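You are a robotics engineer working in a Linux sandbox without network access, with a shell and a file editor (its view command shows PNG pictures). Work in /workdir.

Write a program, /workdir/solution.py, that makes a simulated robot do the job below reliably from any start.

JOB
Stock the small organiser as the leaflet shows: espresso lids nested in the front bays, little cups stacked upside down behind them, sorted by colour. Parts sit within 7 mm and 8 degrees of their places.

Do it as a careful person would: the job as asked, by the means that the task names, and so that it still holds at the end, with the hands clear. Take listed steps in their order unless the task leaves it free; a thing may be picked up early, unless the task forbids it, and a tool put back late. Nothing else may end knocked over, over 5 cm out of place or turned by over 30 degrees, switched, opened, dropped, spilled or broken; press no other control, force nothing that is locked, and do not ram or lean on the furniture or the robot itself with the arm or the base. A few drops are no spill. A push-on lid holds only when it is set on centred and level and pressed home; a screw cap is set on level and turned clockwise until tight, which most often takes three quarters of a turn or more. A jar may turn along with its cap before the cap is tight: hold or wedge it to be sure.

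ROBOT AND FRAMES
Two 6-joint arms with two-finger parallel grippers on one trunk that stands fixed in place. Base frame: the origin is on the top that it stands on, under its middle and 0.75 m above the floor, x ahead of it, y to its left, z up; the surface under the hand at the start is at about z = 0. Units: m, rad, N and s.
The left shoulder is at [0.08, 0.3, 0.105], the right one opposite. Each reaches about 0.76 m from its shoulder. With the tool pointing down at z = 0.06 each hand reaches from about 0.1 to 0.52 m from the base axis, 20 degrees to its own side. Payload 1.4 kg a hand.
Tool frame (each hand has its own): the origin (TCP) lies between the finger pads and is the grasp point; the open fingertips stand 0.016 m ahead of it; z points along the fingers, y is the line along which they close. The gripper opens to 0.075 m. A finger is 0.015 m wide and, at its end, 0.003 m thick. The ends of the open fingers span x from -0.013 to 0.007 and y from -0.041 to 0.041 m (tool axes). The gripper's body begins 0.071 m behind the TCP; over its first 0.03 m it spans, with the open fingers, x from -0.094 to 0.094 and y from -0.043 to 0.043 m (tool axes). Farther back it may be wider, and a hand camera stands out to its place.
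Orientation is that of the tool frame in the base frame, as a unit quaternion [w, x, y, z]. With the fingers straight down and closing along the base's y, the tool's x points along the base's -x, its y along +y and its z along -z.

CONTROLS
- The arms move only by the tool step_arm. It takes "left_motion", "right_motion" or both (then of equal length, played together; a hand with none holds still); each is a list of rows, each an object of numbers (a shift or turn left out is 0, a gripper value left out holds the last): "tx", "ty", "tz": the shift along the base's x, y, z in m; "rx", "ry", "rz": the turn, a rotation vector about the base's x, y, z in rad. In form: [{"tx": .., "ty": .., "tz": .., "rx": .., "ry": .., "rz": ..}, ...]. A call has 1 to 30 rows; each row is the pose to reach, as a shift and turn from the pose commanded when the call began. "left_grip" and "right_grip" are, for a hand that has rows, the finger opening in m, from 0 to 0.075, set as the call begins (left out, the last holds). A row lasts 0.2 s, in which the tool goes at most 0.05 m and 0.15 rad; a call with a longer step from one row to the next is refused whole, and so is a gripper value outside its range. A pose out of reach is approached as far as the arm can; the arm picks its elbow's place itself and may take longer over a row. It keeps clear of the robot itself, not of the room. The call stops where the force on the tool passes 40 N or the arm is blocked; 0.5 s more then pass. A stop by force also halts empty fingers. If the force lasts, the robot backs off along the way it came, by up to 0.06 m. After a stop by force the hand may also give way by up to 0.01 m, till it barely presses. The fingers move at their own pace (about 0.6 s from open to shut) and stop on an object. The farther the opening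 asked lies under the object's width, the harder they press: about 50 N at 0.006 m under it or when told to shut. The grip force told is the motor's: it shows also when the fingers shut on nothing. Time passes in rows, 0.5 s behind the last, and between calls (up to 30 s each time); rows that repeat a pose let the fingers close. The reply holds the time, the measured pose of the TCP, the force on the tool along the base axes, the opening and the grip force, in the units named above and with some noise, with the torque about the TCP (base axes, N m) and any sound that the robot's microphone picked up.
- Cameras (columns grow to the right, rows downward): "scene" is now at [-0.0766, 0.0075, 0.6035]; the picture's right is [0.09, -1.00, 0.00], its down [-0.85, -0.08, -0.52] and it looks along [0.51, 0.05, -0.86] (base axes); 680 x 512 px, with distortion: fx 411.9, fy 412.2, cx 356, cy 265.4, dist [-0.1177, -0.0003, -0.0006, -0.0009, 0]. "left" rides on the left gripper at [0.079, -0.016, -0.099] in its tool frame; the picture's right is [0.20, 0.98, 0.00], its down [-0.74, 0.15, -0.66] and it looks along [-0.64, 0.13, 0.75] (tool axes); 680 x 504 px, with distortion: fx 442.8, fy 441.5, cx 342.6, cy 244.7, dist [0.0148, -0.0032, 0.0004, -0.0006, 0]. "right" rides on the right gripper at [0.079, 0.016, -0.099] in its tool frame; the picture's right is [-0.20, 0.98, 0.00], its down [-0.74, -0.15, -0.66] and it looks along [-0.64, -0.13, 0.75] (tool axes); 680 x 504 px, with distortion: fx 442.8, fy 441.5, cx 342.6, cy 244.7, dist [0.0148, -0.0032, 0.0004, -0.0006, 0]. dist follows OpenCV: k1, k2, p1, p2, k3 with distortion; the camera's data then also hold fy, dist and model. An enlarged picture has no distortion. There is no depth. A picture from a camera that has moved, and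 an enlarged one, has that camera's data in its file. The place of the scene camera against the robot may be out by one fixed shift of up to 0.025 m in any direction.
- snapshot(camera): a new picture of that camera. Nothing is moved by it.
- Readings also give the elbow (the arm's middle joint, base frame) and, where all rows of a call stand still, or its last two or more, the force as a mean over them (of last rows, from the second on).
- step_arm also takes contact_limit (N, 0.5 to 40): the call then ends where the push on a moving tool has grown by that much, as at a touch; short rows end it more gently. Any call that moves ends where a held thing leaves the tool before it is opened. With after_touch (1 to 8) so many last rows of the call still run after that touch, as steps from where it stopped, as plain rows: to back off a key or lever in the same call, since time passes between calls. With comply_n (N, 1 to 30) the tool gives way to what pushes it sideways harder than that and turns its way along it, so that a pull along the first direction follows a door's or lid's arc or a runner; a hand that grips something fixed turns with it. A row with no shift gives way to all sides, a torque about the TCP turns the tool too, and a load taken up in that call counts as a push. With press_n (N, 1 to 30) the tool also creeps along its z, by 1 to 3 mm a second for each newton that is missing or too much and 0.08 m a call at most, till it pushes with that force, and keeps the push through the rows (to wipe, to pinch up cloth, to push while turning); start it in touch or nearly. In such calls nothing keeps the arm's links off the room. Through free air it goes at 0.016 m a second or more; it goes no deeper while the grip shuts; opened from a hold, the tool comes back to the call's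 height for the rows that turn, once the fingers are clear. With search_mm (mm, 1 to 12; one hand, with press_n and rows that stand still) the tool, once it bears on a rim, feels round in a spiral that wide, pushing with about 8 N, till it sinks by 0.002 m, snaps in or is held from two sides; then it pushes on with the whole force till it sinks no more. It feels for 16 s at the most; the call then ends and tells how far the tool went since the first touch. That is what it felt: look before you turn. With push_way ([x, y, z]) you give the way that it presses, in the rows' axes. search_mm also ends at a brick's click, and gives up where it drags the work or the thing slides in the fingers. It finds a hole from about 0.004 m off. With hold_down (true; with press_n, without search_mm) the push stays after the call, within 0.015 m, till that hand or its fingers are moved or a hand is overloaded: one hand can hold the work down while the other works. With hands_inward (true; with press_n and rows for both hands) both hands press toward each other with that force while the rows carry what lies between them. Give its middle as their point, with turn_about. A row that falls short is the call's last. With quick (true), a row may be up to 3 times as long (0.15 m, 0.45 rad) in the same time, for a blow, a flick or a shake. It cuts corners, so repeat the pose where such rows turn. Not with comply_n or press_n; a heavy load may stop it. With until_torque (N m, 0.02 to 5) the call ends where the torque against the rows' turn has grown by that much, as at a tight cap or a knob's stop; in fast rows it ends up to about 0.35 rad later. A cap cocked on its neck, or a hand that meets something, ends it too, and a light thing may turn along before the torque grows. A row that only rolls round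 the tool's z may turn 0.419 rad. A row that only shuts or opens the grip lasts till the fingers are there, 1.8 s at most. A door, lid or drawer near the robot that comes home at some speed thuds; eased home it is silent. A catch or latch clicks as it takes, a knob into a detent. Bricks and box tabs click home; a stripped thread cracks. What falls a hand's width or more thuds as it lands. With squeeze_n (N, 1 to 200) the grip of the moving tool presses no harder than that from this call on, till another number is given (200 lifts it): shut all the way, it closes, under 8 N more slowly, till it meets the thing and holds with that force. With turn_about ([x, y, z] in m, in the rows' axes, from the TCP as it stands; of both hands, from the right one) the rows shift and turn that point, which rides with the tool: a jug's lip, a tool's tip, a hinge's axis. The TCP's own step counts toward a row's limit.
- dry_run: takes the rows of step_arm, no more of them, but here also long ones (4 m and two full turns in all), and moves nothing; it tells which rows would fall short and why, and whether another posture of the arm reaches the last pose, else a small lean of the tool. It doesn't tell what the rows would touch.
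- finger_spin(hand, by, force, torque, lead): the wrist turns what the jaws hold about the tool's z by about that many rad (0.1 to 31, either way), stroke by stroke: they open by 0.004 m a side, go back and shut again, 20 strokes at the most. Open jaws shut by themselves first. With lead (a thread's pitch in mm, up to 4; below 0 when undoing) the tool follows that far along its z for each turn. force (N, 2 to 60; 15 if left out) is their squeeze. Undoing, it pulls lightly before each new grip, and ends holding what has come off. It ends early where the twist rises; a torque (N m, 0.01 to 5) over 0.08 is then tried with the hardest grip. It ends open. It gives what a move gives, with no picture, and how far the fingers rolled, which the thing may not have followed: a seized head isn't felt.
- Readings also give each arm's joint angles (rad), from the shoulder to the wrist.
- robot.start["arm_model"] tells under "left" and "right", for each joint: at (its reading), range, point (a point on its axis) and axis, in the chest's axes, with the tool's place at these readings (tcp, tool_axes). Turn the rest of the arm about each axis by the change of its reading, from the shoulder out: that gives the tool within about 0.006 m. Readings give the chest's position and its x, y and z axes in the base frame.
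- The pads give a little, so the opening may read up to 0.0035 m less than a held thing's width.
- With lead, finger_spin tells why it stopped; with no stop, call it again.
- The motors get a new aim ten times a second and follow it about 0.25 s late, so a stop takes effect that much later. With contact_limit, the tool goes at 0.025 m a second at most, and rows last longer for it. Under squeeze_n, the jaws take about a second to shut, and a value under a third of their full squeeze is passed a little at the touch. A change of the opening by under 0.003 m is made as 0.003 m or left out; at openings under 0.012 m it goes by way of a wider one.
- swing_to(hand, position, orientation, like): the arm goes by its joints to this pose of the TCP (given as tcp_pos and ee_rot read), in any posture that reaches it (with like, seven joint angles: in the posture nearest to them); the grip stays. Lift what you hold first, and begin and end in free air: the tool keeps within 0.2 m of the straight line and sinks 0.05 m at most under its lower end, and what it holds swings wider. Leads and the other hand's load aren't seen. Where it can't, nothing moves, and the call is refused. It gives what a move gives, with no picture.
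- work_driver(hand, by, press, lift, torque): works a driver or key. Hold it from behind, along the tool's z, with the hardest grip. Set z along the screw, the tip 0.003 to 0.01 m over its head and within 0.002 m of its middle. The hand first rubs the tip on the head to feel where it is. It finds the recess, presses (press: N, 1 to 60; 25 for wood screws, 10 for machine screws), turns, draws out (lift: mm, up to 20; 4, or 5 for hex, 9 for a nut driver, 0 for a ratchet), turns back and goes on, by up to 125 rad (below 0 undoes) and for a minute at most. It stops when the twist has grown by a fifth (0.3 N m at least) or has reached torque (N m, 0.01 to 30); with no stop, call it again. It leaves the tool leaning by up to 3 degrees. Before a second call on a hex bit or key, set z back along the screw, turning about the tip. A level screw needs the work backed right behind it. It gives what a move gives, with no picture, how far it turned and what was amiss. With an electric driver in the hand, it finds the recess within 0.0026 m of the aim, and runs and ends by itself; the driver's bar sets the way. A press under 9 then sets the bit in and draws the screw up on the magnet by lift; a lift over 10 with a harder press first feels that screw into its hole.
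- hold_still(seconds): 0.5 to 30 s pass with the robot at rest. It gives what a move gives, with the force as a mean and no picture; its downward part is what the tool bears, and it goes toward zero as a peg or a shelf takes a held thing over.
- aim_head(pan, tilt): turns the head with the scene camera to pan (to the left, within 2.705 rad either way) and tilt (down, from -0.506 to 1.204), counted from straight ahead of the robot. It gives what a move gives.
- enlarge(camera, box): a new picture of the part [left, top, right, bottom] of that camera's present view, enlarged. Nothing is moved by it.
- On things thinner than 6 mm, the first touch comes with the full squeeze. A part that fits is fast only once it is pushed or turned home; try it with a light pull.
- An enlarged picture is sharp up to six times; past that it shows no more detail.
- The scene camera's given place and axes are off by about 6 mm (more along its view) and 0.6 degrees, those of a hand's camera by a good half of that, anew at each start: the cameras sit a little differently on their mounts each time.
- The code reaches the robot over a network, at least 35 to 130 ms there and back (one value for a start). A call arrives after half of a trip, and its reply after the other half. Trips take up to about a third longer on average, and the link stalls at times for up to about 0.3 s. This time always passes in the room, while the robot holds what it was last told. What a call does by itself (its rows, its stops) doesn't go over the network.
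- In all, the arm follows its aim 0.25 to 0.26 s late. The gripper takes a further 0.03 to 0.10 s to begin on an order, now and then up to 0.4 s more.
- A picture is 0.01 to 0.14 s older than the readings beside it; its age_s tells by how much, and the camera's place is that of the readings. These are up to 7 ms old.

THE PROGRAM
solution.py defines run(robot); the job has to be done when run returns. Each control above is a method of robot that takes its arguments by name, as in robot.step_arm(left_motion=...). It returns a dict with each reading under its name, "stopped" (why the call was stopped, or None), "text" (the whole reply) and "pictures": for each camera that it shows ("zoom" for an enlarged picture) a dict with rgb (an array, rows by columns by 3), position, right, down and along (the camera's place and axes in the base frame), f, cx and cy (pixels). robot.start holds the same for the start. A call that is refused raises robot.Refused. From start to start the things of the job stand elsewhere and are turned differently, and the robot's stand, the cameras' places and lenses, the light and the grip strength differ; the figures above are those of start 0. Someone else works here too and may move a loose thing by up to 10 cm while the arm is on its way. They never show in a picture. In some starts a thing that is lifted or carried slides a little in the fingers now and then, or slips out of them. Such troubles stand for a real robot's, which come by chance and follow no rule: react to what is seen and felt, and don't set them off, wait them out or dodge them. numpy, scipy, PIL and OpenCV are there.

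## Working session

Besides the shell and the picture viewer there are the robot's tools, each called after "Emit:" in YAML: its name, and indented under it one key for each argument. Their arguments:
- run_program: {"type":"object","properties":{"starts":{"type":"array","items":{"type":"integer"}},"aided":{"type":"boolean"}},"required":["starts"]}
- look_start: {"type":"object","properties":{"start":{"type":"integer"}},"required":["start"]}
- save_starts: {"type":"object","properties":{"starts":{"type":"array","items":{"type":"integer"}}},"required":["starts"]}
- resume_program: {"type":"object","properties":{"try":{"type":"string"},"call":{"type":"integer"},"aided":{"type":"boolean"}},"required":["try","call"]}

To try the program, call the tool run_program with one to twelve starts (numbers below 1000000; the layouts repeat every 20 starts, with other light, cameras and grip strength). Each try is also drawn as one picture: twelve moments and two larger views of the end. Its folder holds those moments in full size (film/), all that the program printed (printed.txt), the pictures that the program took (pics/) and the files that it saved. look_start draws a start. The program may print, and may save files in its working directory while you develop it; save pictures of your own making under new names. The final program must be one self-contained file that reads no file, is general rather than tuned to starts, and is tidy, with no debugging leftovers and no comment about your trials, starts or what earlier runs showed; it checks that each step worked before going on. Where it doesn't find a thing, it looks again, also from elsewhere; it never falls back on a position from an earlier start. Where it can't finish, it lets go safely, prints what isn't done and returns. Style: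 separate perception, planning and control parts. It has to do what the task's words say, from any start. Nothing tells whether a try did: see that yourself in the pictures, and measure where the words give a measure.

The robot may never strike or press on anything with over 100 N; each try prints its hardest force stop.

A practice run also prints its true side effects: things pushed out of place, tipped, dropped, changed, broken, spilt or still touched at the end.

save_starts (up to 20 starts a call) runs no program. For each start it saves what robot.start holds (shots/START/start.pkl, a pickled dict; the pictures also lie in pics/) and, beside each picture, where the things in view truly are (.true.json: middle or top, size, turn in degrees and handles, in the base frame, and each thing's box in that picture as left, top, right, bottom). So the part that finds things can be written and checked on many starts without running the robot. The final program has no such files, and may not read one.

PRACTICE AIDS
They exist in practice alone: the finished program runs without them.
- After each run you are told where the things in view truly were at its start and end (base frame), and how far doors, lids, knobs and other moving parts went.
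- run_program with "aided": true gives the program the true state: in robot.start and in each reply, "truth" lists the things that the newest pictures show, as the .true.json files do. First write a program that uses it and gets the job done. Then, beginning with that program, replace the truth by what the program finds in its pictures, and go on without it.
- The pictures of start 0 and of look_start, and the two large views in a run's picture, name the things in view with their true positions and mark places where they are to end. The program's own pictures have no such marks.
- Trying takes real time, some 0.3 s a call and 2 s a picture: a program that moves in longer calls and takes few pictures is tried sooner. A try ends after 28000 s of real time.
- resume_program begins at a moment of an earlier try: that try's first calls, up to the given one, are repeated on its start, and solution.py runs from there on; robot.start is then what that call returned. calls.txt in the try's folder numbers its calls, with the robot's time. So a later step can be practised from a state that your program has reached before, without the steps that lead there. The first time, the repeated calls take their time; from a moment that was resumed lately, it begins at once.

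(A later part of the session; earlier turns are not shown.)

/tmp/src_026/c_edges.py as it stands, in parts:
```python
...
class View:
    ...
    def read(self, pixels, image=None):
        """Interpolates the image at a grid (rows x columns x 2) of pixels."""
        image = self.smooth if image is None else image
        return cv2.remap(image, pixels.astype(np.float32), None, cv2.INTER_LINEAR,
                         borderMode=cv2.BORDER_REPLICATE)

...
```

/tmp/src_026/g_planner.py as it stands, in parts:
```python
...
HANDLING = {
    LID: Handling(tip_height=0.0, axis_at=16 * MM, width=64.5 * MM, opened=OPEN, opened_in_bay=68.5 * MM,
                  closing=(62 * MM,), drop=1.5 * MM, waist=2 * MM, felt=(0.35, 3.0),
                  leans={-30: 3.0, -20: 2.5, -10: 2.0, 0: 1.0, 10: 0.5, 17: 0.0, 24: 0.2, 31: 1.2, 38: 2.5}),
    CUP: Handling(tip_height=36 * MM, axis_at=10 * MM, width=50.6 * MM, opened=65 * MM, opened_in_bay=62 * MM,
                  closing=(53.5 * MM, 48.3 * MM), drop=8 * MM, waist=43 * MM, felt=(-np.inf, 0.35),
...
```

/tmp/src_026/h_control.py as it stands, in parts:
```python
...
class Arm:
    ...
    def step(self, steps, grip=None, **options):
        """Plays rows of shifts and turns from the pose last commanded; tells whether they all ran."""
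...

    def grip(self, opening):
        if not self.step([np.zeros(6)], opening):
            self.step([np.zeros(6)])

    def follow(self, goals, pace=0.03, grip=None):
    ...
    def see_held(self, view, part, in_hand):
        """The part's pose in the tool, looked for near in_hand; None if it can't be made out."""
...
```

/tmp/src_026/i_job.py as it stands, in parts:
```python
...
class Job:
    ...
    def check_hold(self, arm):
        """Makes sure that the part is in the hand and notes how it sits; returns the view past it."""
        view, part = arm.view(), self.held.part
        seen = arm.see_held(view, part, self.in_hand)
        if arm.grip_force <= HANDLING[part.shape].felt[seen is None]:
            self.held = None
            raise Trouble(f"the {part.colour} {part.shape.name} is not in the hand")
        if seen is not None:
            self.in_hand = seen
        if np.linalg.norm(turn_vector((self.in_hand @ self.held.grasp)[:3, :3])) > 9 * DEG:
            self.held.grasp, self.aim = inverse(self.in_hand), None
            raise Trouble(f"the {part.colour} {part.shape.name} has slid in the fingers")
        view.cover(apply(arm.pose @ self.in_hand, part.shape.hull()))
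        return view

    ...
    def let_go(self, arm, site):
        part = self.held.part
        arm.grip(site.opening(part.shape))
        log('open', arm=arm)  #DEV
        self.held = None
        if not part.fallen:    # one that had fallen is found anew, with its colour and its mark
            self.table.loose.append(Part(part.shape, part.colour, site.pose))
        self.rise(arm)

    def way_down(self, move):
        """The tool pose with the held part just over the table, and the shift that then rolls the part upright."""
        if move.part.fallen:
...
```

Emit:
resume_program:
  try: "027_start81"
  call: 446

```text
start 81: the program ran to its end; ended at 746 s after 9 calls; force stops 0; side effects: small lid white is still touched; picture: runs/028_start81/film.png
truly, at the start (base frame, m): small organiser middle [0.282, 0.025, 0.033], turned -90.0 degrees; little paper cup middle [0.397, -0.138, 0.031], turned -115.0 degrees; little paper cup middle [0.387, 0.283, 0.031], turned -45.0 degrees; little paper cup middle [0.392, 0.187, 0.031], turned -65.0 degrees; little paper cup middle [0.391, -0.23, 0.031], turned 4.0 degrees; espresso lid middle [0.177, -0.14, 0.008], turned -70.0 degrees; espresso lid middle [0.282, -0.23, 0.008], turned 33.0 degrees; espresso lid middle [0.289, 0.283, 0.008], turned 116.0 degrees; espresso lid middle [0.187, 0.189, 0.008], turned -164.0 degrees; espresso lid middle [0.295, 0.189, 0.008], turned -130.0 degrees; espresso lid middle [0.176, 0.293, 0.008], turned -56.0 degrees; espresso lid middle [0.299, -0.138, 0.008], turned 36.0 degrees; paper cup middle [0.34, -0.42, 0.065], turned -70.0 degrees; paper cup middle [0.476, 0.387, 0.157], turned 157.0 degrees; paper cup middle [0.476, 0.387, 0.173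], turned 112.0 degrees; cup lid middle [0.296, 0.387, 0.041], turned 120.0 degrees
truly, at the end (base frame, m): small organiser middle [0.282, 0.025, 0.033], turned -90.0 degrees; little paper cup middle [0.32, 0.073, 0.059], turned -91.0 degrees; little paper cup middle [0.32, 0.073, 0.071], turned -91.0 degrees; little paper cup middle [0.318, -0.026, 0.059], turned -90.0 degrees; little paper cup middle [0.318, -0.026, 0.071], turned 90.0 degrees; espresso lid middle [0.243, -0.024, 0.019], turned -89.0 degrees; espresso lid middle [0.243, -0.024, 0.024], turned -90.0 degrees; espresso lid middle [0.243, -0.024, 0.029], turned -90.0 degrees; espresso lid middle [0.244, 0.073, 0.019], turned -91.0 degrees; espresso lid middle [0.176, 0.293, 0.025], turned -56.0 degrees; cup lid middle [0.296, 0.387, 0.041], turned 120.0 degrees; cup lid middle [0.296, 0.387, 0.035], turned 30.0 degrees; cup lid middle [0.296, 0.387, 0.023], turned -150.0 degrees; teaspoon middle [0.105, -0.5, 0.007], turned -82.0 degrees; cup lid middle [0.296, 0.387, 0.029], turned -60.0 degrees; cup lid middle [0.296, 0.387, 0.017], turned 120.0 degrees
start {'time_s': 739.1, 'left_tcp_pos': [0.1746, 0.2798, 0.0347], 'left_finger_gap': 0.0653, 'left_grip_force': 0.4, 'left_force': [-0.2, -0.5, -1.7]} None
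still {'time_s': 740.2, 'left_tcp_pos': [0.1746, 0.2798, 0.0345], 'left_finger_gap': 0.0644, 'left_grip_force': 18.2, 'left_force': [-0.6, -0.6, -0.1]} None
still {'time_s': 741.3, 'left_tcp_pos': [0.1746, 0.2798, 0.0345], 'left_finger_gap': 0.0644, 'left_grip_force': 17.6, 'left_force': [0.7, 0.0, -0.1]} None
still {'time_s': 742.4, 'left_tcp_pos': [0.1747, 0.2797, 0.0346], 'left_finger_gap': 0.0644, 'left_grip_force': 18.4, 'left_force': [-0.8, 0.2, -0.2]} None
still {'time_s': 743.4, 'left_tcp_pos': [0.1747, 0.2797, 0.0346], 'left_finger_gap': 0.0644, 'left_grip_force': 18.4, 'left_force': [0.5, 0.1, 0.7]} None
grip 0.059 {'time_s': 744.8, 'left_tcp_pos': [0.1747, 0.2797, 0.0346], 'left_finger_gap': 0.0641, 'left_grip_force': 36.3, 'left_force': [-0.2, 0.2, 0.5]} None
grip 0.056 {'time_s': 745.7, 'left_tcp_pos': [0.1746, 0.2796, 0.0347], 'left_finger_gap': 0.064, 'left_grip_force': 59.0, 'left_force': [-0.7, -0.6, -0.3]} None
```

```bash
cd /workdir; cp /tmp/sol_027.py solution.py; ls runs | tail -2
```

```text
027_start89
028_start81
```

```bash
cd /workdir; python - <<'E'
def sub(p,a,b):
    s=open(p).read(); assert s.count(a)==1,(s.count(a),a); open(p,'w').write(s.replace(a,b))
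sub('src/i_job.py','''        view, part = arm.view(), self.held.part
        seen = arm.see_held(view, part, self.in_hand)
        if arm.grip_force <= HANDLING[part.shape].felt[seen is None]:
            self.held = None
''','''        part = self.held.part
        for _ in range(2):    # the fingers open for a part that is given up, so that takes a second opinion
            view = arm.view()
            seen = arm.see_held(view, part, self.in_hand)
            if arm.grip_force > HANDLING[part.shape].felt[seen is None]:
                break
            arm.feel()
        else:
            self.held = None
''')
sub('src/h_control.py','''    def grip(self, opening):
        if not self.step([np.zeros(6)], opening):
            self.step([np.zeros(6)])
''','''    def feel(self):
        """Takes new readings, with the arm at rest."""
        self.step([np.zeros(6)])

    def grip(self, opening):
        if not self.step([np.zeros(6)], opening):
            self.feel()
''')
E
./build.sh dev
```

```text
2185 solution.py
```

Emit:
run_program:
  starts: [90,91,92,93,94,95,96,97,98,99,101,108]

```text
start 90: the program ran to its end; ended at 944 s after 561 calls; force stops 0; side effects: none; picture: runs/029_start90/film.png
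truly, at the start (base frame, m): small organiser middle [0.332, -0.025, 0.033], turned -90.0 degrees; little paper cup middle [0.447, -0.188, 0.031], turned -115.0 degrees; little paper cup middle [0.437, 0.233, 0.031], turned -45.0 degrees; little paper cup middle [0.442, 0.137, 0.031], turned -65.0 degrees; little paper cup middle [0.495, -0.297, 0.031], turned 6.0 degrees; espresso lid middle [0.243, -0.219, 0.008], turned -18.0 degrees; espresso lid middle [0.395, -0.305, 0.008], turned 28.0 degrees; espresso lid middle [0.339, 0.233, 0.008], turned 116.0 degrees; espresso lid middle [0.247, 0.14, 0.008], turned -161.0 degrees; espresso lid middle [0.345, 0.139, 0.008], turned -130.0 degrees; espresso lid middle [0.244, 0.235, 0.008], turned -47.0 degrees; espresso lid middle [0.349, -0.188, 0.008], turned 36.0 degrees; cup lid middle [0.346, 0.337, 0.041], turned 120.0 degrees; cup lid middle [0.346, 0.337, 0.035], turned 30.0 degrees; cup lid middle [0.265, -0.375, 0.009], turned 10.0 degrees; paper cup middle [0.39, -0.47, 0.065], turned -70.0 degrees
truly, at the end (base frame, m): small organiser middle [0.332, -0.025, 0.033], turned -90.0 degrees; little paper cup middle [0.369, 0.024, 0.059], turned -91.0 degrees; little paper cup middle [0.369, 0.024, 0.071], turned -91.0 degrees; little paper cup middle [0.368, -0.074, 0.071], turned -90.0 degrees; little paper cup middle [0.368, -0.074, 0.059], turned 90.0 degrees; espresso lid middle [0.294, -0.074, 0.024], turned -90.0 degrees; espresso lid middle [0.295, -0.074, 0.019], turned -90.0 degrees; espresso lid middle [0.294, -0.074, 0.029], turned -90.0 degrees; espresso lid middle [0.295, -0.074, 0.014], turned -90.0 degrees; espresso lid middle [0.292, 0.025, 0.014], turned -91.0 degrees; espresso lid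 middle [0.292, 0.025, 0.024], turned -90.0 degrees; espresso lid middle [0.292, 0.025, 0.019], turned -90.0 degrees; sponge middle [0.035, -0.52, 0.016]; teaspoon middle [0.155, -0.55, 0.007], turned -82.0 degrees; cup lid middle [0.265, -0.5, 0.009], turned -60.0 degrees; cup lid middle [0.265, -0.375, 0.009], turned 10.0 degrees
Trying again, because the black lid has slid in the fingers.
Trying again, because the black lid has slid in the fingers.

start 91: the program ran to its end; ended at 843 s after 485 calls; force stops 0; side effects: none; picture: runs/029_start91/film.png
truly, at the start (base frame, m): small organiser middle [0.332, 0.025, 0.033], turned -90.0 degrees; little paper cup middle [0.447, -0.138, 0.031], turned -115.0 degrees; little paper cup middle [0.437, 0.283, 0.031], turned -45.0 degrees; little paper cup middle [0.439, 0.181, 0.031], turned -83.0 degrees; little paper cup middle [0.45, -0.237, 0.031], turned 16.0 degrees; espresso lid middle [0.239, -0.187, 0.008], turned -49.0 degrees; espresso lid middle [0.332, -0.23, 0.008], turned 33.0 degrees; espresso lid middle [0.339, 0.283, 0.008], turned 116.0 degrees; espresso lid middle [0.247, 0.19, 0.008], turned -161.0 degrees; espresso lid middle [0.345, 0.189, 0.008], turned -130.0 degrees; espresso lid middle [0.23, 0.286, 0.008], turned -63.0 degrees; espresso lid middle [0.349, -0.138, 0.008], turned 36.0 degrees; cup lid middle [0.346, 0.387, 0.041], turned 120.0 degrees; cup lid middle [0.346, 0.387, 0.035], turned 30.0 degrees; paper cup middle [0.39, -0.42, 0.065], turned -70.0 degrees; paper cup middle [0.526, 0.387, 0.157], turned 157.0 degrees
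truly, at the end (base frame, m): small organiser middle [0.332, 0.025, 0.033], turned -90.0 degrees; little paper cup middle [0.368, 0.073, 0.059], turned -91.0 degrees; little paper cup middle [0.368, 0.073, 0.071], turned -91.0 degrees; little paper cup middle [0.369, -0.027, 0.059], turned -90.0 degrees; little paper cup middle [0.369, -0.027, 0.071], turned 90.0 degrees; espresso lid middle [0.293, -0.024, 0.019], turned -89.0 degrees; espresso lid middle [0.294, -0.024, 0.024], turned -89.0 degrees; espresso lid middle [0.294, -0.024, 0.029], turned -89.0 degrees; espresso lid middle [0.294, -0.024, 0.014], turned -89.0 degrees; espresso lid middle [0.294, 0.074, 0.019], turned -87.0 degrees; espresso lid middle [0.294, 0.075, 0.024], turned -90.0 degrees; espresso lid middle [0.294, 0.075, 0.014], turned -87.0 degrees; teaspoon middle [0.155, -0.5, 0.007], turned -82.0 degrees; sponge middle [0.035, -0.47, 0.016]; cup lid middle [0.265, -0.45, 0.009], turned -60.0 degrees; mug middle [0.235, -0.595, 0.048], turned -110.0 degrees

start 92: the program ran to its end; ended at 1098 s after 585 calls; force stops 0; side effects: none; picture: runs/029_start92/film.png
truly, at the start (base frame, m): small organiser middle [0.324, 0.025, 0.033], turned -89.0 degrees; little paper cup middle [0.448, -0.143, 0.031], turned -117.0 degrees; little paper cup middle [0.437, 0.283, 0.031], turned -45.0 degrees; little paper cup middle [0.442, 0.187, 0.031], turned -65.0 degrees; little paper cup middle [0.531, -0.254, 0.031], turned 141.0 degrees; espresso lid middle [0.227, -0.168, 0.008], turned -34.0 degrees; espresso lid middle [0.34, -0.23, 0.008], turned 16.0 degrees; espresso lid middle [0.339, 0.283, 0.008], turned 116.0 degrees; espresso lid middle [0.247,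 0.19, 0.008], turned -161.0 degrees; espresso lid middle [0.345, 0.189, 0.008], turned -130.0 degrees; espresso lid middle [0.223, 0.297, 0.008], turned -60.0 degrees; espresso lid middle [0.34, -0.138, 0.008], turned 36.0 degrees; cup lid middle [0.346, 0.387, 0.041], turned 120.0 degrees; cup lid middle [0.346, 0.387, 0.035], turned 30.0 degrees; paper cup middle [0.39, -0.42, 0.065], turned -70.0 degrees; paper cup middle [0.526, 0.388, 0.157], turned 157.0 degrees
truly, at the end (base frame, m): small organiser middle [0.323, 0.026, 0.033], turned -90.0 degrees; little paper cup middle [0.363, 0.075, 0.059], turned -90.0 degrees; little paper cup middle [0.363, 0.075, 0.071], turned -90.0 degrees; little paper cup middle [0.362, -0.024, 0.059], turned -89.0 degrees; little paper cup middle [0.362, -0.024, 0.071], turned -89.0 degrees; espresso lid middle [0.286, -0.024, 0.024], turned -88.0 degrees; espresso lid middle [0.286, -0.024, 0.019], turned -88.0 degrees; espresso lid middle [0.286, -0.023, 0.029], turned -89.0 degrees; espresso lid middle [0.287, -0.023, 0.014], turned -89.0 degrees; espresso lid middle [0.283, 0.075, 0.024], turned -89.0 degrees; espresso lid middle [0.283, 0.075, 0.019], turned -89.0 degrees; espresso lid middle [0.283, 0.074, 0.014], turned -89.0 degrees; sponge middle [0.035, -0.47, 0.016]; teaspoon middle [0.155, -0.5, 0.007], turned -82.0 degrees; mug middle [0.235, -0.595, 0.048], turned -110.0 degrees; cup lid middle [0.265, -0.45, 0.009], turned -60.0 degrees
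Trying again, because the organiser is not where it was.
Trying again, because the black lid at (0.253, -0.169) is not there.
Trying again, because the black lid has slid in the fingers.
Trying again, because the white lid has slid in the fingers.
Trying again, because the left arm stopped: stopped in row 14 (left hand): the held thing left the tool; the commanded pose is now the measured one.
Drawing back again, because the white lid is not in the hand.

start 93: the program ran to its end; ended at 852 s after 501 calls; force stops 0; side effects: none; picture: runs/029_start93/film.png
truly, at the start (base frame, m): small organiser middle [0.332, 0.025, 0.033], turned -90.0 degrees; little paper cup middle [0.447, -0.138, 0.031], turned -115.0 degrees; little paper cup middle [0.548, 0.281, 0.031], turned -40.0 degrees; little paper cup middle [0.442, 0.187, 0.031], turned -65.0 degrees; little paper cup middle [0.432, -0.269, 0.031], turned -4.0 degrees; espresso lid middle [0.225, -0.161, 0.008], turned -37.0 degrees; espresso lid middle [0.332, -0.23, 0.008], turned 33.0 degrees; espresso lid middle [0.339, 0.283, 0.008], turned 116.0 degrees; espresso lid middle [0.247, 0.19, 0.008], turned -161.0 degrees; espresso lid middle [0.345, 0.189, 0.008], turned -130.0 degrees; espresso lid middle [0.225, 0.291, 0.008], turned -60.0 degrees; espresso lid middle [0.349, -0.138, 0.008], turned 36.0 degrees; cup lid middle [0.346, 0.387, 0.041], turned 120.0 degrees; cup lid middle [0.346, 0.387, 0.035], turned 30.0 degrees; paper cup middle [0.39, -0.42, 0.065], turned -70.0 degrees; paper cup middle [0.526, 0.388, 0.157], turned 157.0 degrees
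truly, at the end (base frame, m): small organiser middle [0.332, 0.025, 0.033], turned -90.0 degrees; little paper cup middle [0.369, 0.074, 0.059], turned -91.0 degrees; little paper cup middle [0.369, 0.074, 0.071], turned -91.0 degrees; little paper cup middle [0.37, -0.023, 0.071], turned -91.0 degrees; little paper cup middle [0.37, -0.023, 0.059], turned 89.0 degrees; espresso lid middle [0.293, -0.024, 0.024], turned -90.0 degrees; espresso lid middle [0.293, -0.024, 0.019], turned -90.0 degrees; espresso lid middle [0.294, -0.024, 0.029], turned -89.0 degrees; espresso lid middle [0.293, -0.024, 0.014], turned -90.0 degrees; espresso lid middle [0.294, 0.075, 0.019], turned -90.0 degrees; espresso lid middle [0.294, 0.075, 0.014], turned -91.0 degrees; espresso lid middle [0.294, 0.075, 0.024], turned -90.0 degrees; teaspoon middle [0.155, -0.5, 0.007], turned -82.0 degrees; sponge middle [0.035, -0.47, 0.016]; mug middle [0.235, -0.595, 0.048], turned -110.0 degrees; cup lid middle [0.265, -0.45, 0.009], turned -60.0 degrees
Trying again, because the white lid has slid in the fingers.

start 94: the program ran to its end; ended at 913 s after 536 calls; force stops 0; side effects: none; picture: runs/029_start94/film.png
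truly, at the start (base frame, m): small organiser middle [0.332, 0.025, 0.033], turned -90.0 degrees; little paper cup middle [0.447, -0.138, 0.031], turned -115.0 degrees; little paper cup middle [0.437, 0.283, 0.031], turned -45.0 degrees; little paper cup middle [0.466, 0.186, 0.031], turned -70.0 degrees; little paper cup middle [0.439, -0.261, 0.031], turned 14.0 degrees; espresso lid middle [0.233, -0.151, 0.008], turned -40.0 degrees; espresso lid middle [0.332, -0.23, 0.008], turned 33.0 degrees; espresso lid middle [0.339, 0.283, 0.008], turned 116.0 degrees; espresso lid middle [0.25, 0.191, 0.008], turned -171.0 degrees; espresso lid middle [0.345, 0.189, 0.008], turned -130.0 degrees; espresso lid middle [0.222, 0.288, 0.008], turned -67.0 degrees; espresso lid middle [0.349, -0.138, 0.008], turned 36.0 degrees; cup lid middle [0.346, 0.387, 0.041], turned 120.0 degrees; cup lid middle [0.346, 0.387, 0.035], turned 30.0 degrees; paper cup middle [0.39, -0.42, 0.065], turned -70.0 degrees; paper cup middle [0.526, 0.388, 0.157], turned 157.0 degrees
truly, at the end (base frame, m): small organiser middle [0.331, 0.023, 0.033], turned -89.0 degrees; little paper cup middle [0.367, 0.071, 0.059], turned -90.0 degrees; little paper cup middle [0.367, 0.071, 0.071], turned -90.0 degrees; little paper cup middle [0.369, -0.024, 0.071], turned -88.0 degrees; little paper cup middle [0.369, -0.024, 0.059], turned 92.0 degrees; espresso lid middle [0.291, -0.026, 0.019], turned -89.0 degrees; espresso lid middle [0.292, -0.026, 0.024], turned -89.0 degrees; espresso lid middle [0.292, -0.028, 0.03], turned -89.0 degrees; espresso lid middle [0.291, -0.027, 0.014], turned -89.0 degrees; espresso lid middle [0.293, 0.073, 0.014], turned -90.0 degrees; espresso lid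 middle [0.292, 0.073, 0.024], turned -90.0 degrees; espresso lid middle [0.293, 0.073, 0.019], turned -89.0 degrees; teaspoon middle [0.155, -0.5, 0.007], turned -82.0 degrees; sponge middle [0.035, -0.47, 0.016]; mug middle [0.235, -0.595, 0.048], turned -110.0 degrees; cup lid middle [0.265, -0.45, 0.009], turned -60.0 degrees
Trying again, because the white lid has slid in the fingers.

start 95: the program ran to its end; ended at 811 s after 501 calls; force stops 0; side effects: none; picture: runs/029_start95/film.png
truly, at the start (base frame, m): small organiser middle [0.332, 0.025, 0.033], turned -90.0 degrees; little paper cup middle [0.447, -0.138, 0.031], turned -115.0 degrees; little paper cup middle [0.437, 0.283, 0.031], turned -45.0 degrees; little paper cup middle [0.454, 0.18, 0.031], turned -73.0 degrees; little paper cup middle [0.491, -0.258, 0.031], turned 24.0 degrees; espresso lid middle [0.232, -0.184, 0.008], turned -39.0 degrees; espresso lid middle [0.368, -0.26, 0.008], turned 37.0 degrees; espresso lid middle [0.339, 0.283, 0.008], turned 116.0 degrees; espresso lid middle [0.247, 0.19, 0.008], turned -161.0 degrees; espresso lid middle [0.345, 0.189, 0.008], turned -130.0 degrees; espresso lid middle [0.244, 0.285, 0.008], turned -47.0 degrees; espresso lid middle [0.349, -0.138, 0.008], turned 36.0 degrees; cup lid middle [0.346, 0.387, 0.041], turned 120.0 degrees; cup lid middle [0.346, 0.387, 0.035], turned 30.0 degrees; paper cup middle [0.39, -0.42, 0.065], turned -70.0 degrees; paper cup middle [0.526, 0.388, 0.157], turned 157.0 degrees
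truly, at the end (base frame, m): small organiser middle [0.332, 0.025, 0.033], turned -90.0 degrees; little paper cup middle [0.369, 0.073, 0.059], turned -91.0 degrees; little paper cup middle [0.369, 0.073, 0.071], turned -91.0 degrees; little paper cup middle [0.37, -0.023, 0.071], turned -91.0 degrees; little paper cup middle [0.37, -0.023, 0.059], turned 89.0 degrees; espresso lid middle [0.293, -0.025, 0.024], turned -90.0 degrees; espresso lid middle [0.293, -0.024, 0.014], turned -90.0 degrees; espresso lid middle [0.293, -0.025, 0.029], turned -90.0 degrees; espresso lid middle [0.293, -0.024, 0.019], turned -90.0 degrees; espresso lid middle [0.293, 0.074, 0.019], turned -90.0 degrees; espresso lid middle [0.294, 0.074, 0.014], turned -91.0 degrees; espresso lid middle [0.294, 0.074, 0.024], turned -90.0 degrees; sponge middle [0.035, -0.47, 0.016]; teaspoon middle [0.155, -0.5, 0.007], turned -82.0 degrees; mug middle [0.235, -0.595, 0.048], turned -110.0 degrees; cup lid middle [0.265, -0.45, 0.009], turned -60.0 degrees

start 96: the program ran to its end; ended at 737 s after 451 calls; force stops 0; side effects: none; picture: runs/029_start96/film.png
truly, at the start (base frame, m): small organiser middle [0.332, 0.025, 0.033], turned -90.0 degrees; little paper cup middle [0.447, -0.138, 0.031], turned -115.0 degrees; little paper cup middle [0.437, 0.283, 0.031], turned -45.0 degrees; little paper cup middle [0.45, 0.184, 0.031], turned -65.0 degrees; little paper cup middle [0.444, -0.244, 0.031], turned 3.0 degrees; espresso lid middle [0.241, -0.152, 0.008], turned -49.0 degrees; espresso lid middle [0.332, -0.23, 0.008], turned 33.0 degrees; espresso lid middle [0.339, 0.283, 0.008], turned 116.0 degrees; espresso lid middle [0.235, 0.187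, 0.008], turned -158.0 degrees; espresso lid middle [0.345, 0.189, 0.008], turned -130.0 degrees; espresso lid middle [0.222, 0.3, 0.008], turned -53.0 degrees; espresso lid middle [0.349, -0.138, 0.008], turned 36.0 degrees; cup lid middle [0.346, 0.387, 0.041], turned 120.0 degrees; cup lid middle [0.346, 0.387, 0.035], turned 30.0 degrees; paper cup middle [0.39, -0.42, 0.065], turned -70.0 degrees; paper cup middle [0.526, 0.388, 0.157], turned 157.0 degrees
truly, at the end (base frame, m): small organiser middle [0.332, 0.025, 0.033], turned -90.0 degrees; little paper cup middle [0.37, 0.076, 0.059], turned -91.0 degrees; little paper cup middle [0.37, 0.076, 0.071], turned -91.0 degrees; little paper cup middle [0.37, -0.024, 0.071], turned -91.0 degrees; little paper cup middle [0.37, -0.024, 0.059], turned 89.0 degrees; espresso lid middle [0.294, -0.025, 0.024], turned -86.0 degrees; espresso lid middle [0.294, -0.024, 0.019], turned -89.0 degrees; espresso lid middle [0.294, -0.024, 0.029], turned -90.0 degrees; espresso lid middle [0.294, -0.024, 0.014], turned -89.0 degrees; espresso lid middle [0.295, 0.074, 0.019], turned -92.0 degrees; espresso lid middle [0.295, 0.074, 0.014], turned -91.0 degrees; espresso lid middle [0.295, 0.074, 0.024], turned -90.0 degrees; teaspoon middle [0.155, -0.5, 0.007], turned -82.0 degrees; sponge middle [0.035, -0.47, 0.016]; mug middle [0.235, -0.595, 0.048], turned -110.0 degrees; cup lid middle [0.265, -0.45, 0.009], turned -60.0 degrees

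start 97: the program ran to its end; ended at 920 s after 574 calls; force stops 0; side effects: none; picture: runs/029_start97/film.png
truly, at the start (base frame, m): small organiser middle [0.323, 0.026, 0.033], turned -90.0 degrees; little paper cup middle [0.45, -0.132, 0.031], turned -100.0 degrees; little paper cup middle [0.437, 0.283, 0.031], turned -45.0 degrees; little paper cup middle [0.46, 0.169, 0.031], turned -66.0 degrees; little paper cup middle [0.48, -0.255, 0.031], turned 42.0 degrees; espresso lid middle [0.237, -0.157, 0.008], turned -48.0 degrees; espresso lid middle [0.332, -0.23, 0.008], turned 33.0 degrees; espresso lid middle [0.339, 0.283, 0.008], turned 116.0 degrees; espresso lid middle [0.247, 0.19, 0.008], turned -161.0 degrees; espresso lid middle [0.35, 0.189, 0.008], turned -131.0 degrees; espresso lid middle [0.244, 0.285, 0.008], turned -47.0 degrees; espresso lid middle [0.349, -0.138, 0.008], turned 36.0 degrees; cup lid middle [0.346, 0.387, 0.041], turned 120.0 degrees; cup lid middle [0.346, 0.387, 0.035], turned 30.0 degrees; paper cup middle [0.39, -0.42, 0.065], turned -70.0 degrees; paper cup middle [0.526, 0.388, 0.157], turned 157.0 degrees
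truly, at the end (base frame, m): small organiser middle [0.322, 0.026, 0.033], turned -90.0 degrees; little paper cup middle [0.36, 0.076, 0.059], turned -91.0 degrees; little paper cup middle [0.36, 0.076, 0.071], turned -91.0 degrees; little paper cup middle [0.357, -0.024, 0.071], turned -91.0 degrees; little paper cup middle [0.357, -0.024, 0.059], turned 88.0 degrees; espresso lid middle [0.282, -0.024, 0.019], turned -90.0 degrees; espresso lid middle [0.283, -0.023, 0.024], turned -90.0 degrees; espresso lid middle [0.283, -0.023, 0.029], turned -90.0 degrees; espresso lid middle [0.282, -0.023, 0.014], turned -90.0 degrees; espresso lid middle [0.285, 0.075, 0.014], turned -91.0 degrees; espresso lid middle [0.285, 0.076, 0.019], turned -91.0 degrees; espresso lid middle [0.285, 0.076, 0.024], turned -91.0 degrees; teaspoon middle [0.155, -0.5, 0.007], turned -82.0 degrees; sponge middle [0.035, -0.47, 0.016]; mug middle [0.235, -0.595, 0.048], turned -110.0 degrees; cup lid middle [0.265, -0.45, 0.009], turned -60.0 degrees
The white lid at (0.295, 0.082) does not sit well.
The white lid at (0.295, 0.083) does not sit well.
The white lid at (0.294, 0.083) does not sit well.

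start 98: the program ran to its end; ended at 743 s after 457 calls; force stops 0; side effects: none; picture: runs/029_start98/film.png
truly, at the start (base frame, m): small organiser middle [0.332, 0.025, 0.033], turned -90.0 degrees; little paper cup middle [0.447, -0.138, 0.031], turned -115.0 degrees; little paper cup middle [0.437, 0.283, 0.031], turned -45.0 degrees; little paper cup middle [0.448, 0.187, 0.031], turned -65.0 degrees; little paper cup middle [0.483, -0.264, 0.031], turned -8.0 degrees; espresso lid middle [0.224, -0.145, 0.008], turned -60.0 degrees; espresso lid middle [0.356, -0.259, 0.008], turned 2.0 degrees; espresso lid middle [0.339, 0.283, 0.008], turned 116.0 degrees; espresso lid middle [0.247, 0.186, 0.008], turned -161.0 degrees; espresso lid middle [0.345, 0.189, 0.008], turned -130.0 degrees; espresso lid middle [0.225, 0.298, 0.008], turned -43.0 degrees; espresso lid middle [0.346, -0.16, 0.008], turned 33.0 degrees; cup lid middle [0.346, 0.387, 0.041], turned 120.0 degrees; cup lid middle [0.346, 0.387, 0.035], turned 30.0 degrees; paper cup middle [0.39, -0.42, 0.065], turned -70.0 degrees; paper cup middle [0.526, 0.388, 0.157], turned 157.0 degrees
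truly, at the end (base frame, m): small organiser middle [0.332, 0.025, 0.033], turned -90.0 degrees; little paper cup middle [0.369, 0.074, 0.059], turned -91.0 degrees; little paper cup middle [0.369, 0.074, 0.071], turned 89.0 degrees; little paper cup middle [0.368, -0.025, 0.059], turned -90.0 degrees; little paper cup middle [0.368, -0.025, 0.071], turned 90.0 degrees; espresso lid middle [0.294, -0.024, 0.014], turned -89.0 degrees; espresso lid middle [0.294, -0.023, 0.024], turned -90.0 degrees; espresso lid middle [0.294, -0.024, 0.029], turned -90.0 degrees; espresso lid middle [0.294, -0.024, 0.019], turned -90.0 degrees; espresso lid middle [0.293, 0.074, 0.019], turned -90.0 degrees; espresso lid middle [0.293, 0.073, 0.024], turned -91.0 degrees; espresso lid middle [0.293, 0.074, 0.014], turned -89.0 degrees; sponge middle [0.035, -0.47, 0.016]; teaspoon middle [0.155, -0.5, 0.007], turned -82.0 degrees; mug middle [0.235, -0.595, 0.048], turned -110.0 degrees; cup lid middle [0.265, -0.45, 0.009], turned -60.0 degrees
Trying again, because the white cup at (0.451, 0.300) is turned otherwise than it seemed.
Trying again, because the white cup at (0.451, 0.300) is turned otherwise than it seemed.

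start 99: the program ran to its end; ended at 752 s after 467 calls; force stops 0; side effects: none; picture: runs/029_start99/film.png
truly, at the start (base frame, m): small organiser middle [0.332, 0.025, 0.033], turned -90.0 degrees; little paper cup middle [0.447, -0.138, 0.031], turned -115.0 degrees; little paper cup middle [0.437, 0.283, 0.031], turned -45.0 degrees; little paper cup middle [0.442, 0.187, 0.031], turned -65.0 degrees; little paper cup middle [0.476, -0.254, 0.031], turned 27.0 degrees; espresso lid middle [0.223, -0.156, 0.008], turned -55.0 degrees; espresso lid middle [0.32, -0.228, 0.008], turned 1.0 degrees; espresso lid middle [0.339, 0.283, 0.008], turned 116.0 degrees; espresso lid middle [0.246, 0.189, 0.008], turned -160.0 degrees; espresso lid middle [0.345, 0.189, 0.008], turned -130.0 degrees; espresso lid middle [0.244, 0.285, 0.008], turned -47.0 degrees; espresso lid middle [0.349, -0.138, 0.008], turned 36.0 degrees; cup lid middle [0.346, 0.387, 0.041], turned 120.0 degrees; cup lid middle [0.346, 0.387, 0.035], turned 30.0 degrees; paper cup middle [0.39, -0.42, 0.065], turned -70.0 degrees; paper cup middle [0.526, 0.388, 0.157], turned 157.0 degrees
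truly, at the end (base frame, m): small organiser middle [0.332, 0.025, 0.033], turned -90.0 degrees; little paper cup middle [0.371, 0.075, 0.059], turned -91.0 degrees; little paper cup middle [0.371, 0.075, 0.071], turned -91.0 degrees; little paper cup middle [0.37, -0.022, 0.071], turned -89.0 degrees; little paper cup middle [0.37, -0.022, 0.059], turned 91.0 degrees; espresso lid middle [0.294, -0.026, 0.019], turned -90.0 degrees; espresso lid middle [0.294, -0.026, 0.024], turned -90.0 degrees; espresso lid middle [0.294, -0.027, 0.029], turned -89.0 degrees; espresso lid middle [0.294, -0.025, 0.014], turned -89.0 degrees; espresso lid middle [0.295, 0.075, 0.019], turned -90.0 degrees; espresso lid middle [0.295, 0.075, 0.014], turned -90.0 degrees; espresso lid middle [0.294, 0.075, 0.024], turned -89.0 degrees; teaspoon middle [0.155, -0.5, 0.007], turned -82.0 degrees; sponge middle [0.035, -0.47, 0.016]; mug middle [0.235, -0.595, 0.048], turned -110.0 degrees; cup lid middle [0.265, -0.45, 0.009], turned -60.0 degrees
Trying again, because the white cup at (0.430, 0.286) is not there.

start 101: the program ran to its end; ended at 786 s after 491 calls; force stops 0; side effects: none; picture: runs/029_start101/film.png
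truly, at the start (base frame, m): small organiser middle [0.282, 0.025, 0.033], turned -90.0 degrees; little paper cup middle [0.397, -0.138, 0.031], turned -115.0 degrees; little paper cup middle [0.387, 0.283, 0.031], turned -45.0 degrees; little paper cup middle [0.392, 0.187, 0.031], turned -65.0 degrees; little paper cup middle [0.391, -0.23, 0.031], turned 4.0 degrees; espresso lid middle [0.177, -0.14, 0.008], turned -70.0 degrees; espresso lid middle [0.282, -0.23, 0.008], turned 33.0 degrees; espresso lid middle [0.289, 0.283, 0.008], turned 116.0 degrees; espresso lid middle [0.187, 0.189, 0.008], turned -164.0 degrees; espresso lid middle [0.295, 0.189, 0.008], turned -130.0 degrees; espresso lid middle [0.176, 0.293, 0.008], turned -56.0 degrees; espresso lid middle [0.299, -0.138, 0.008], turned 36.0 degrees; paper cup middle [0.34, -0.42, 0.065], turned -70.0 degrees; paper cup middle [0.476, 0.387, 0.157], turned 157.0 degrees; paper cup middle [0.476, 0.387, 0.173], turned 112.0 degrees; cup lid middle [0.296, 0.387, 0.041], turned 120.0 degrees
truly, at the end (base frame, m): small organiser middle [0.281, 0.024, 0.033], turned -90.0 degrees; little paper cup middle [0.32, 0.072, 0.059], turned -91.0 degrees; little paper cup middle [0.32, 0.072, 0.071], turned 89.0 degrees; little paper cup middle [0.316, -0.027, 0.059], turned -90.0 degrees; little paper cup middle [0.316, -0.027, 0.071], turned 90.0 degrees; espresso lid middle [0.244, -0.025, 0.014], turned -87.0 degrees; espresso lid middle [0.244, -0.025, 0.024], turned -89.0 degrees; espresso lid middle [0.244, -0.025, 0.029], turned -90.0 degrees; espresso lid middle [0.244, -0.024, 0.019], turned -87.0 degrees; espresso lid middle [0.243, 0.074, 0.019], turned -89.0 degrees; espresso lid middle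 [0.243, 0.073, 0.024], turned -90.0 degrees; espresso lid middle [0.243, 0.073, 0.014], turned -90.0 degrees; teaspoon middle [0.105, -0.5, 0.007], turned -82.0 degrees; mug middle [0.185, -0.595, 0.048], turned -110.0 degrees; cup lid middle [0.215, -0.45, 0.009], turned -60.0 degrees; cup lid middle [0.296, 0.387, 0.041], turned 120.0 degrees

start 108: the program ran to its end; ended at 863 s after 528 calls; force stops 0; side effects: none; picture: runs/029_start108/film.png
truly, at the start (base frame, m): small organiser middle [0.282, 0.025, 0.033], turned -90.0 degrees; little paper cup middle [0.403, -0.143, 0.031], turned -106.0 degrees; little paper cup middle [0.387, 0.283, 0.031], turned -45.0 degrees; little paper cup middle [0.392, 0.187, 0.031], turned -65.0 degrees; little paper cup middle [0.393, -0.245, 0.031], turned -12.0 degrees; espresso lid middle [0.199, -0.139, 0.008], turned -50.0 degrees; espresso lid middle [0.282, -0.23, 0.008], turned 33.0 degrees; espresso lid middle [0.289, 0.283, 0.008], turned 116.0 degrees; espresso lid middle [0.183, 0.191, 0.008], turned -164.0 degrees; espresso lid middle [0.295, 0.189, 0.008], turned -130.0 degrees; espresso lid middle [0.173, 0.297, 0.008], turned -50.0 degrees; espresso lid middle [0.299, -0.138, 0.008], turned 36.0 degrees; paper cup middle [0.34, -0.42, 0.065], turned -70.0 degrees; paper cup middle [0.476, 0.387, 0.173], turned 112.0 degrees; cup lid middle [0.296, 0.387, 0.041], turned 120.0 degrees; cup lid middle [0.215, -0.325, 0.009], turned 10.0 degrees
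truly, at the end (base frame, m): small organiser middle [0.282, 0.025, 0.033], turned -90.0 degrees; little paper cup middle [0.319, 0.075, 0.059], turned -91.0 degrees; little paper cup middle [0.319, 0.075, 0.071], turned -91.0 degrees; little paper cup middle [0.318, -0.024, 0.059], turned -90.0 degrees; little paper cup middle [0.318, -0.024, 0.071], turned 90.0 degrees; espresso lid middle [0.244, -0.026, 0.019], turned -89.0 degrees; espresso lid middle [0.244, -0.027, 0.024], turned -90.0 degrees; espresso lid middle [0.244, -0.027, 0.029], turned -89.0 degrees; espresso lid middle [0.244, -0.026, 0.014], turned -89.0 degrees; espresso lid middle [0.243, 0.076, 0.019], turned -90.0 degrees; espresso lid middle [0.243, 0.076, 0.024], turned -90.0 degrees; espresso lid middle [0.244, 0.076, 0.014], turned -90.0 degrees; teaspoon middle [0.105, -0.5, 0.007], turned -82.0 degrees; mug middle [0.185, -0.595, 0.048], turned -110.0 degrees; cup lid middle [0.215, -0.45, 0.009], turned -60.0 degrees; sponge middle [-0.015, -0.47, 0.016]
Trying again, because the black lid has slid in the fingers.
```

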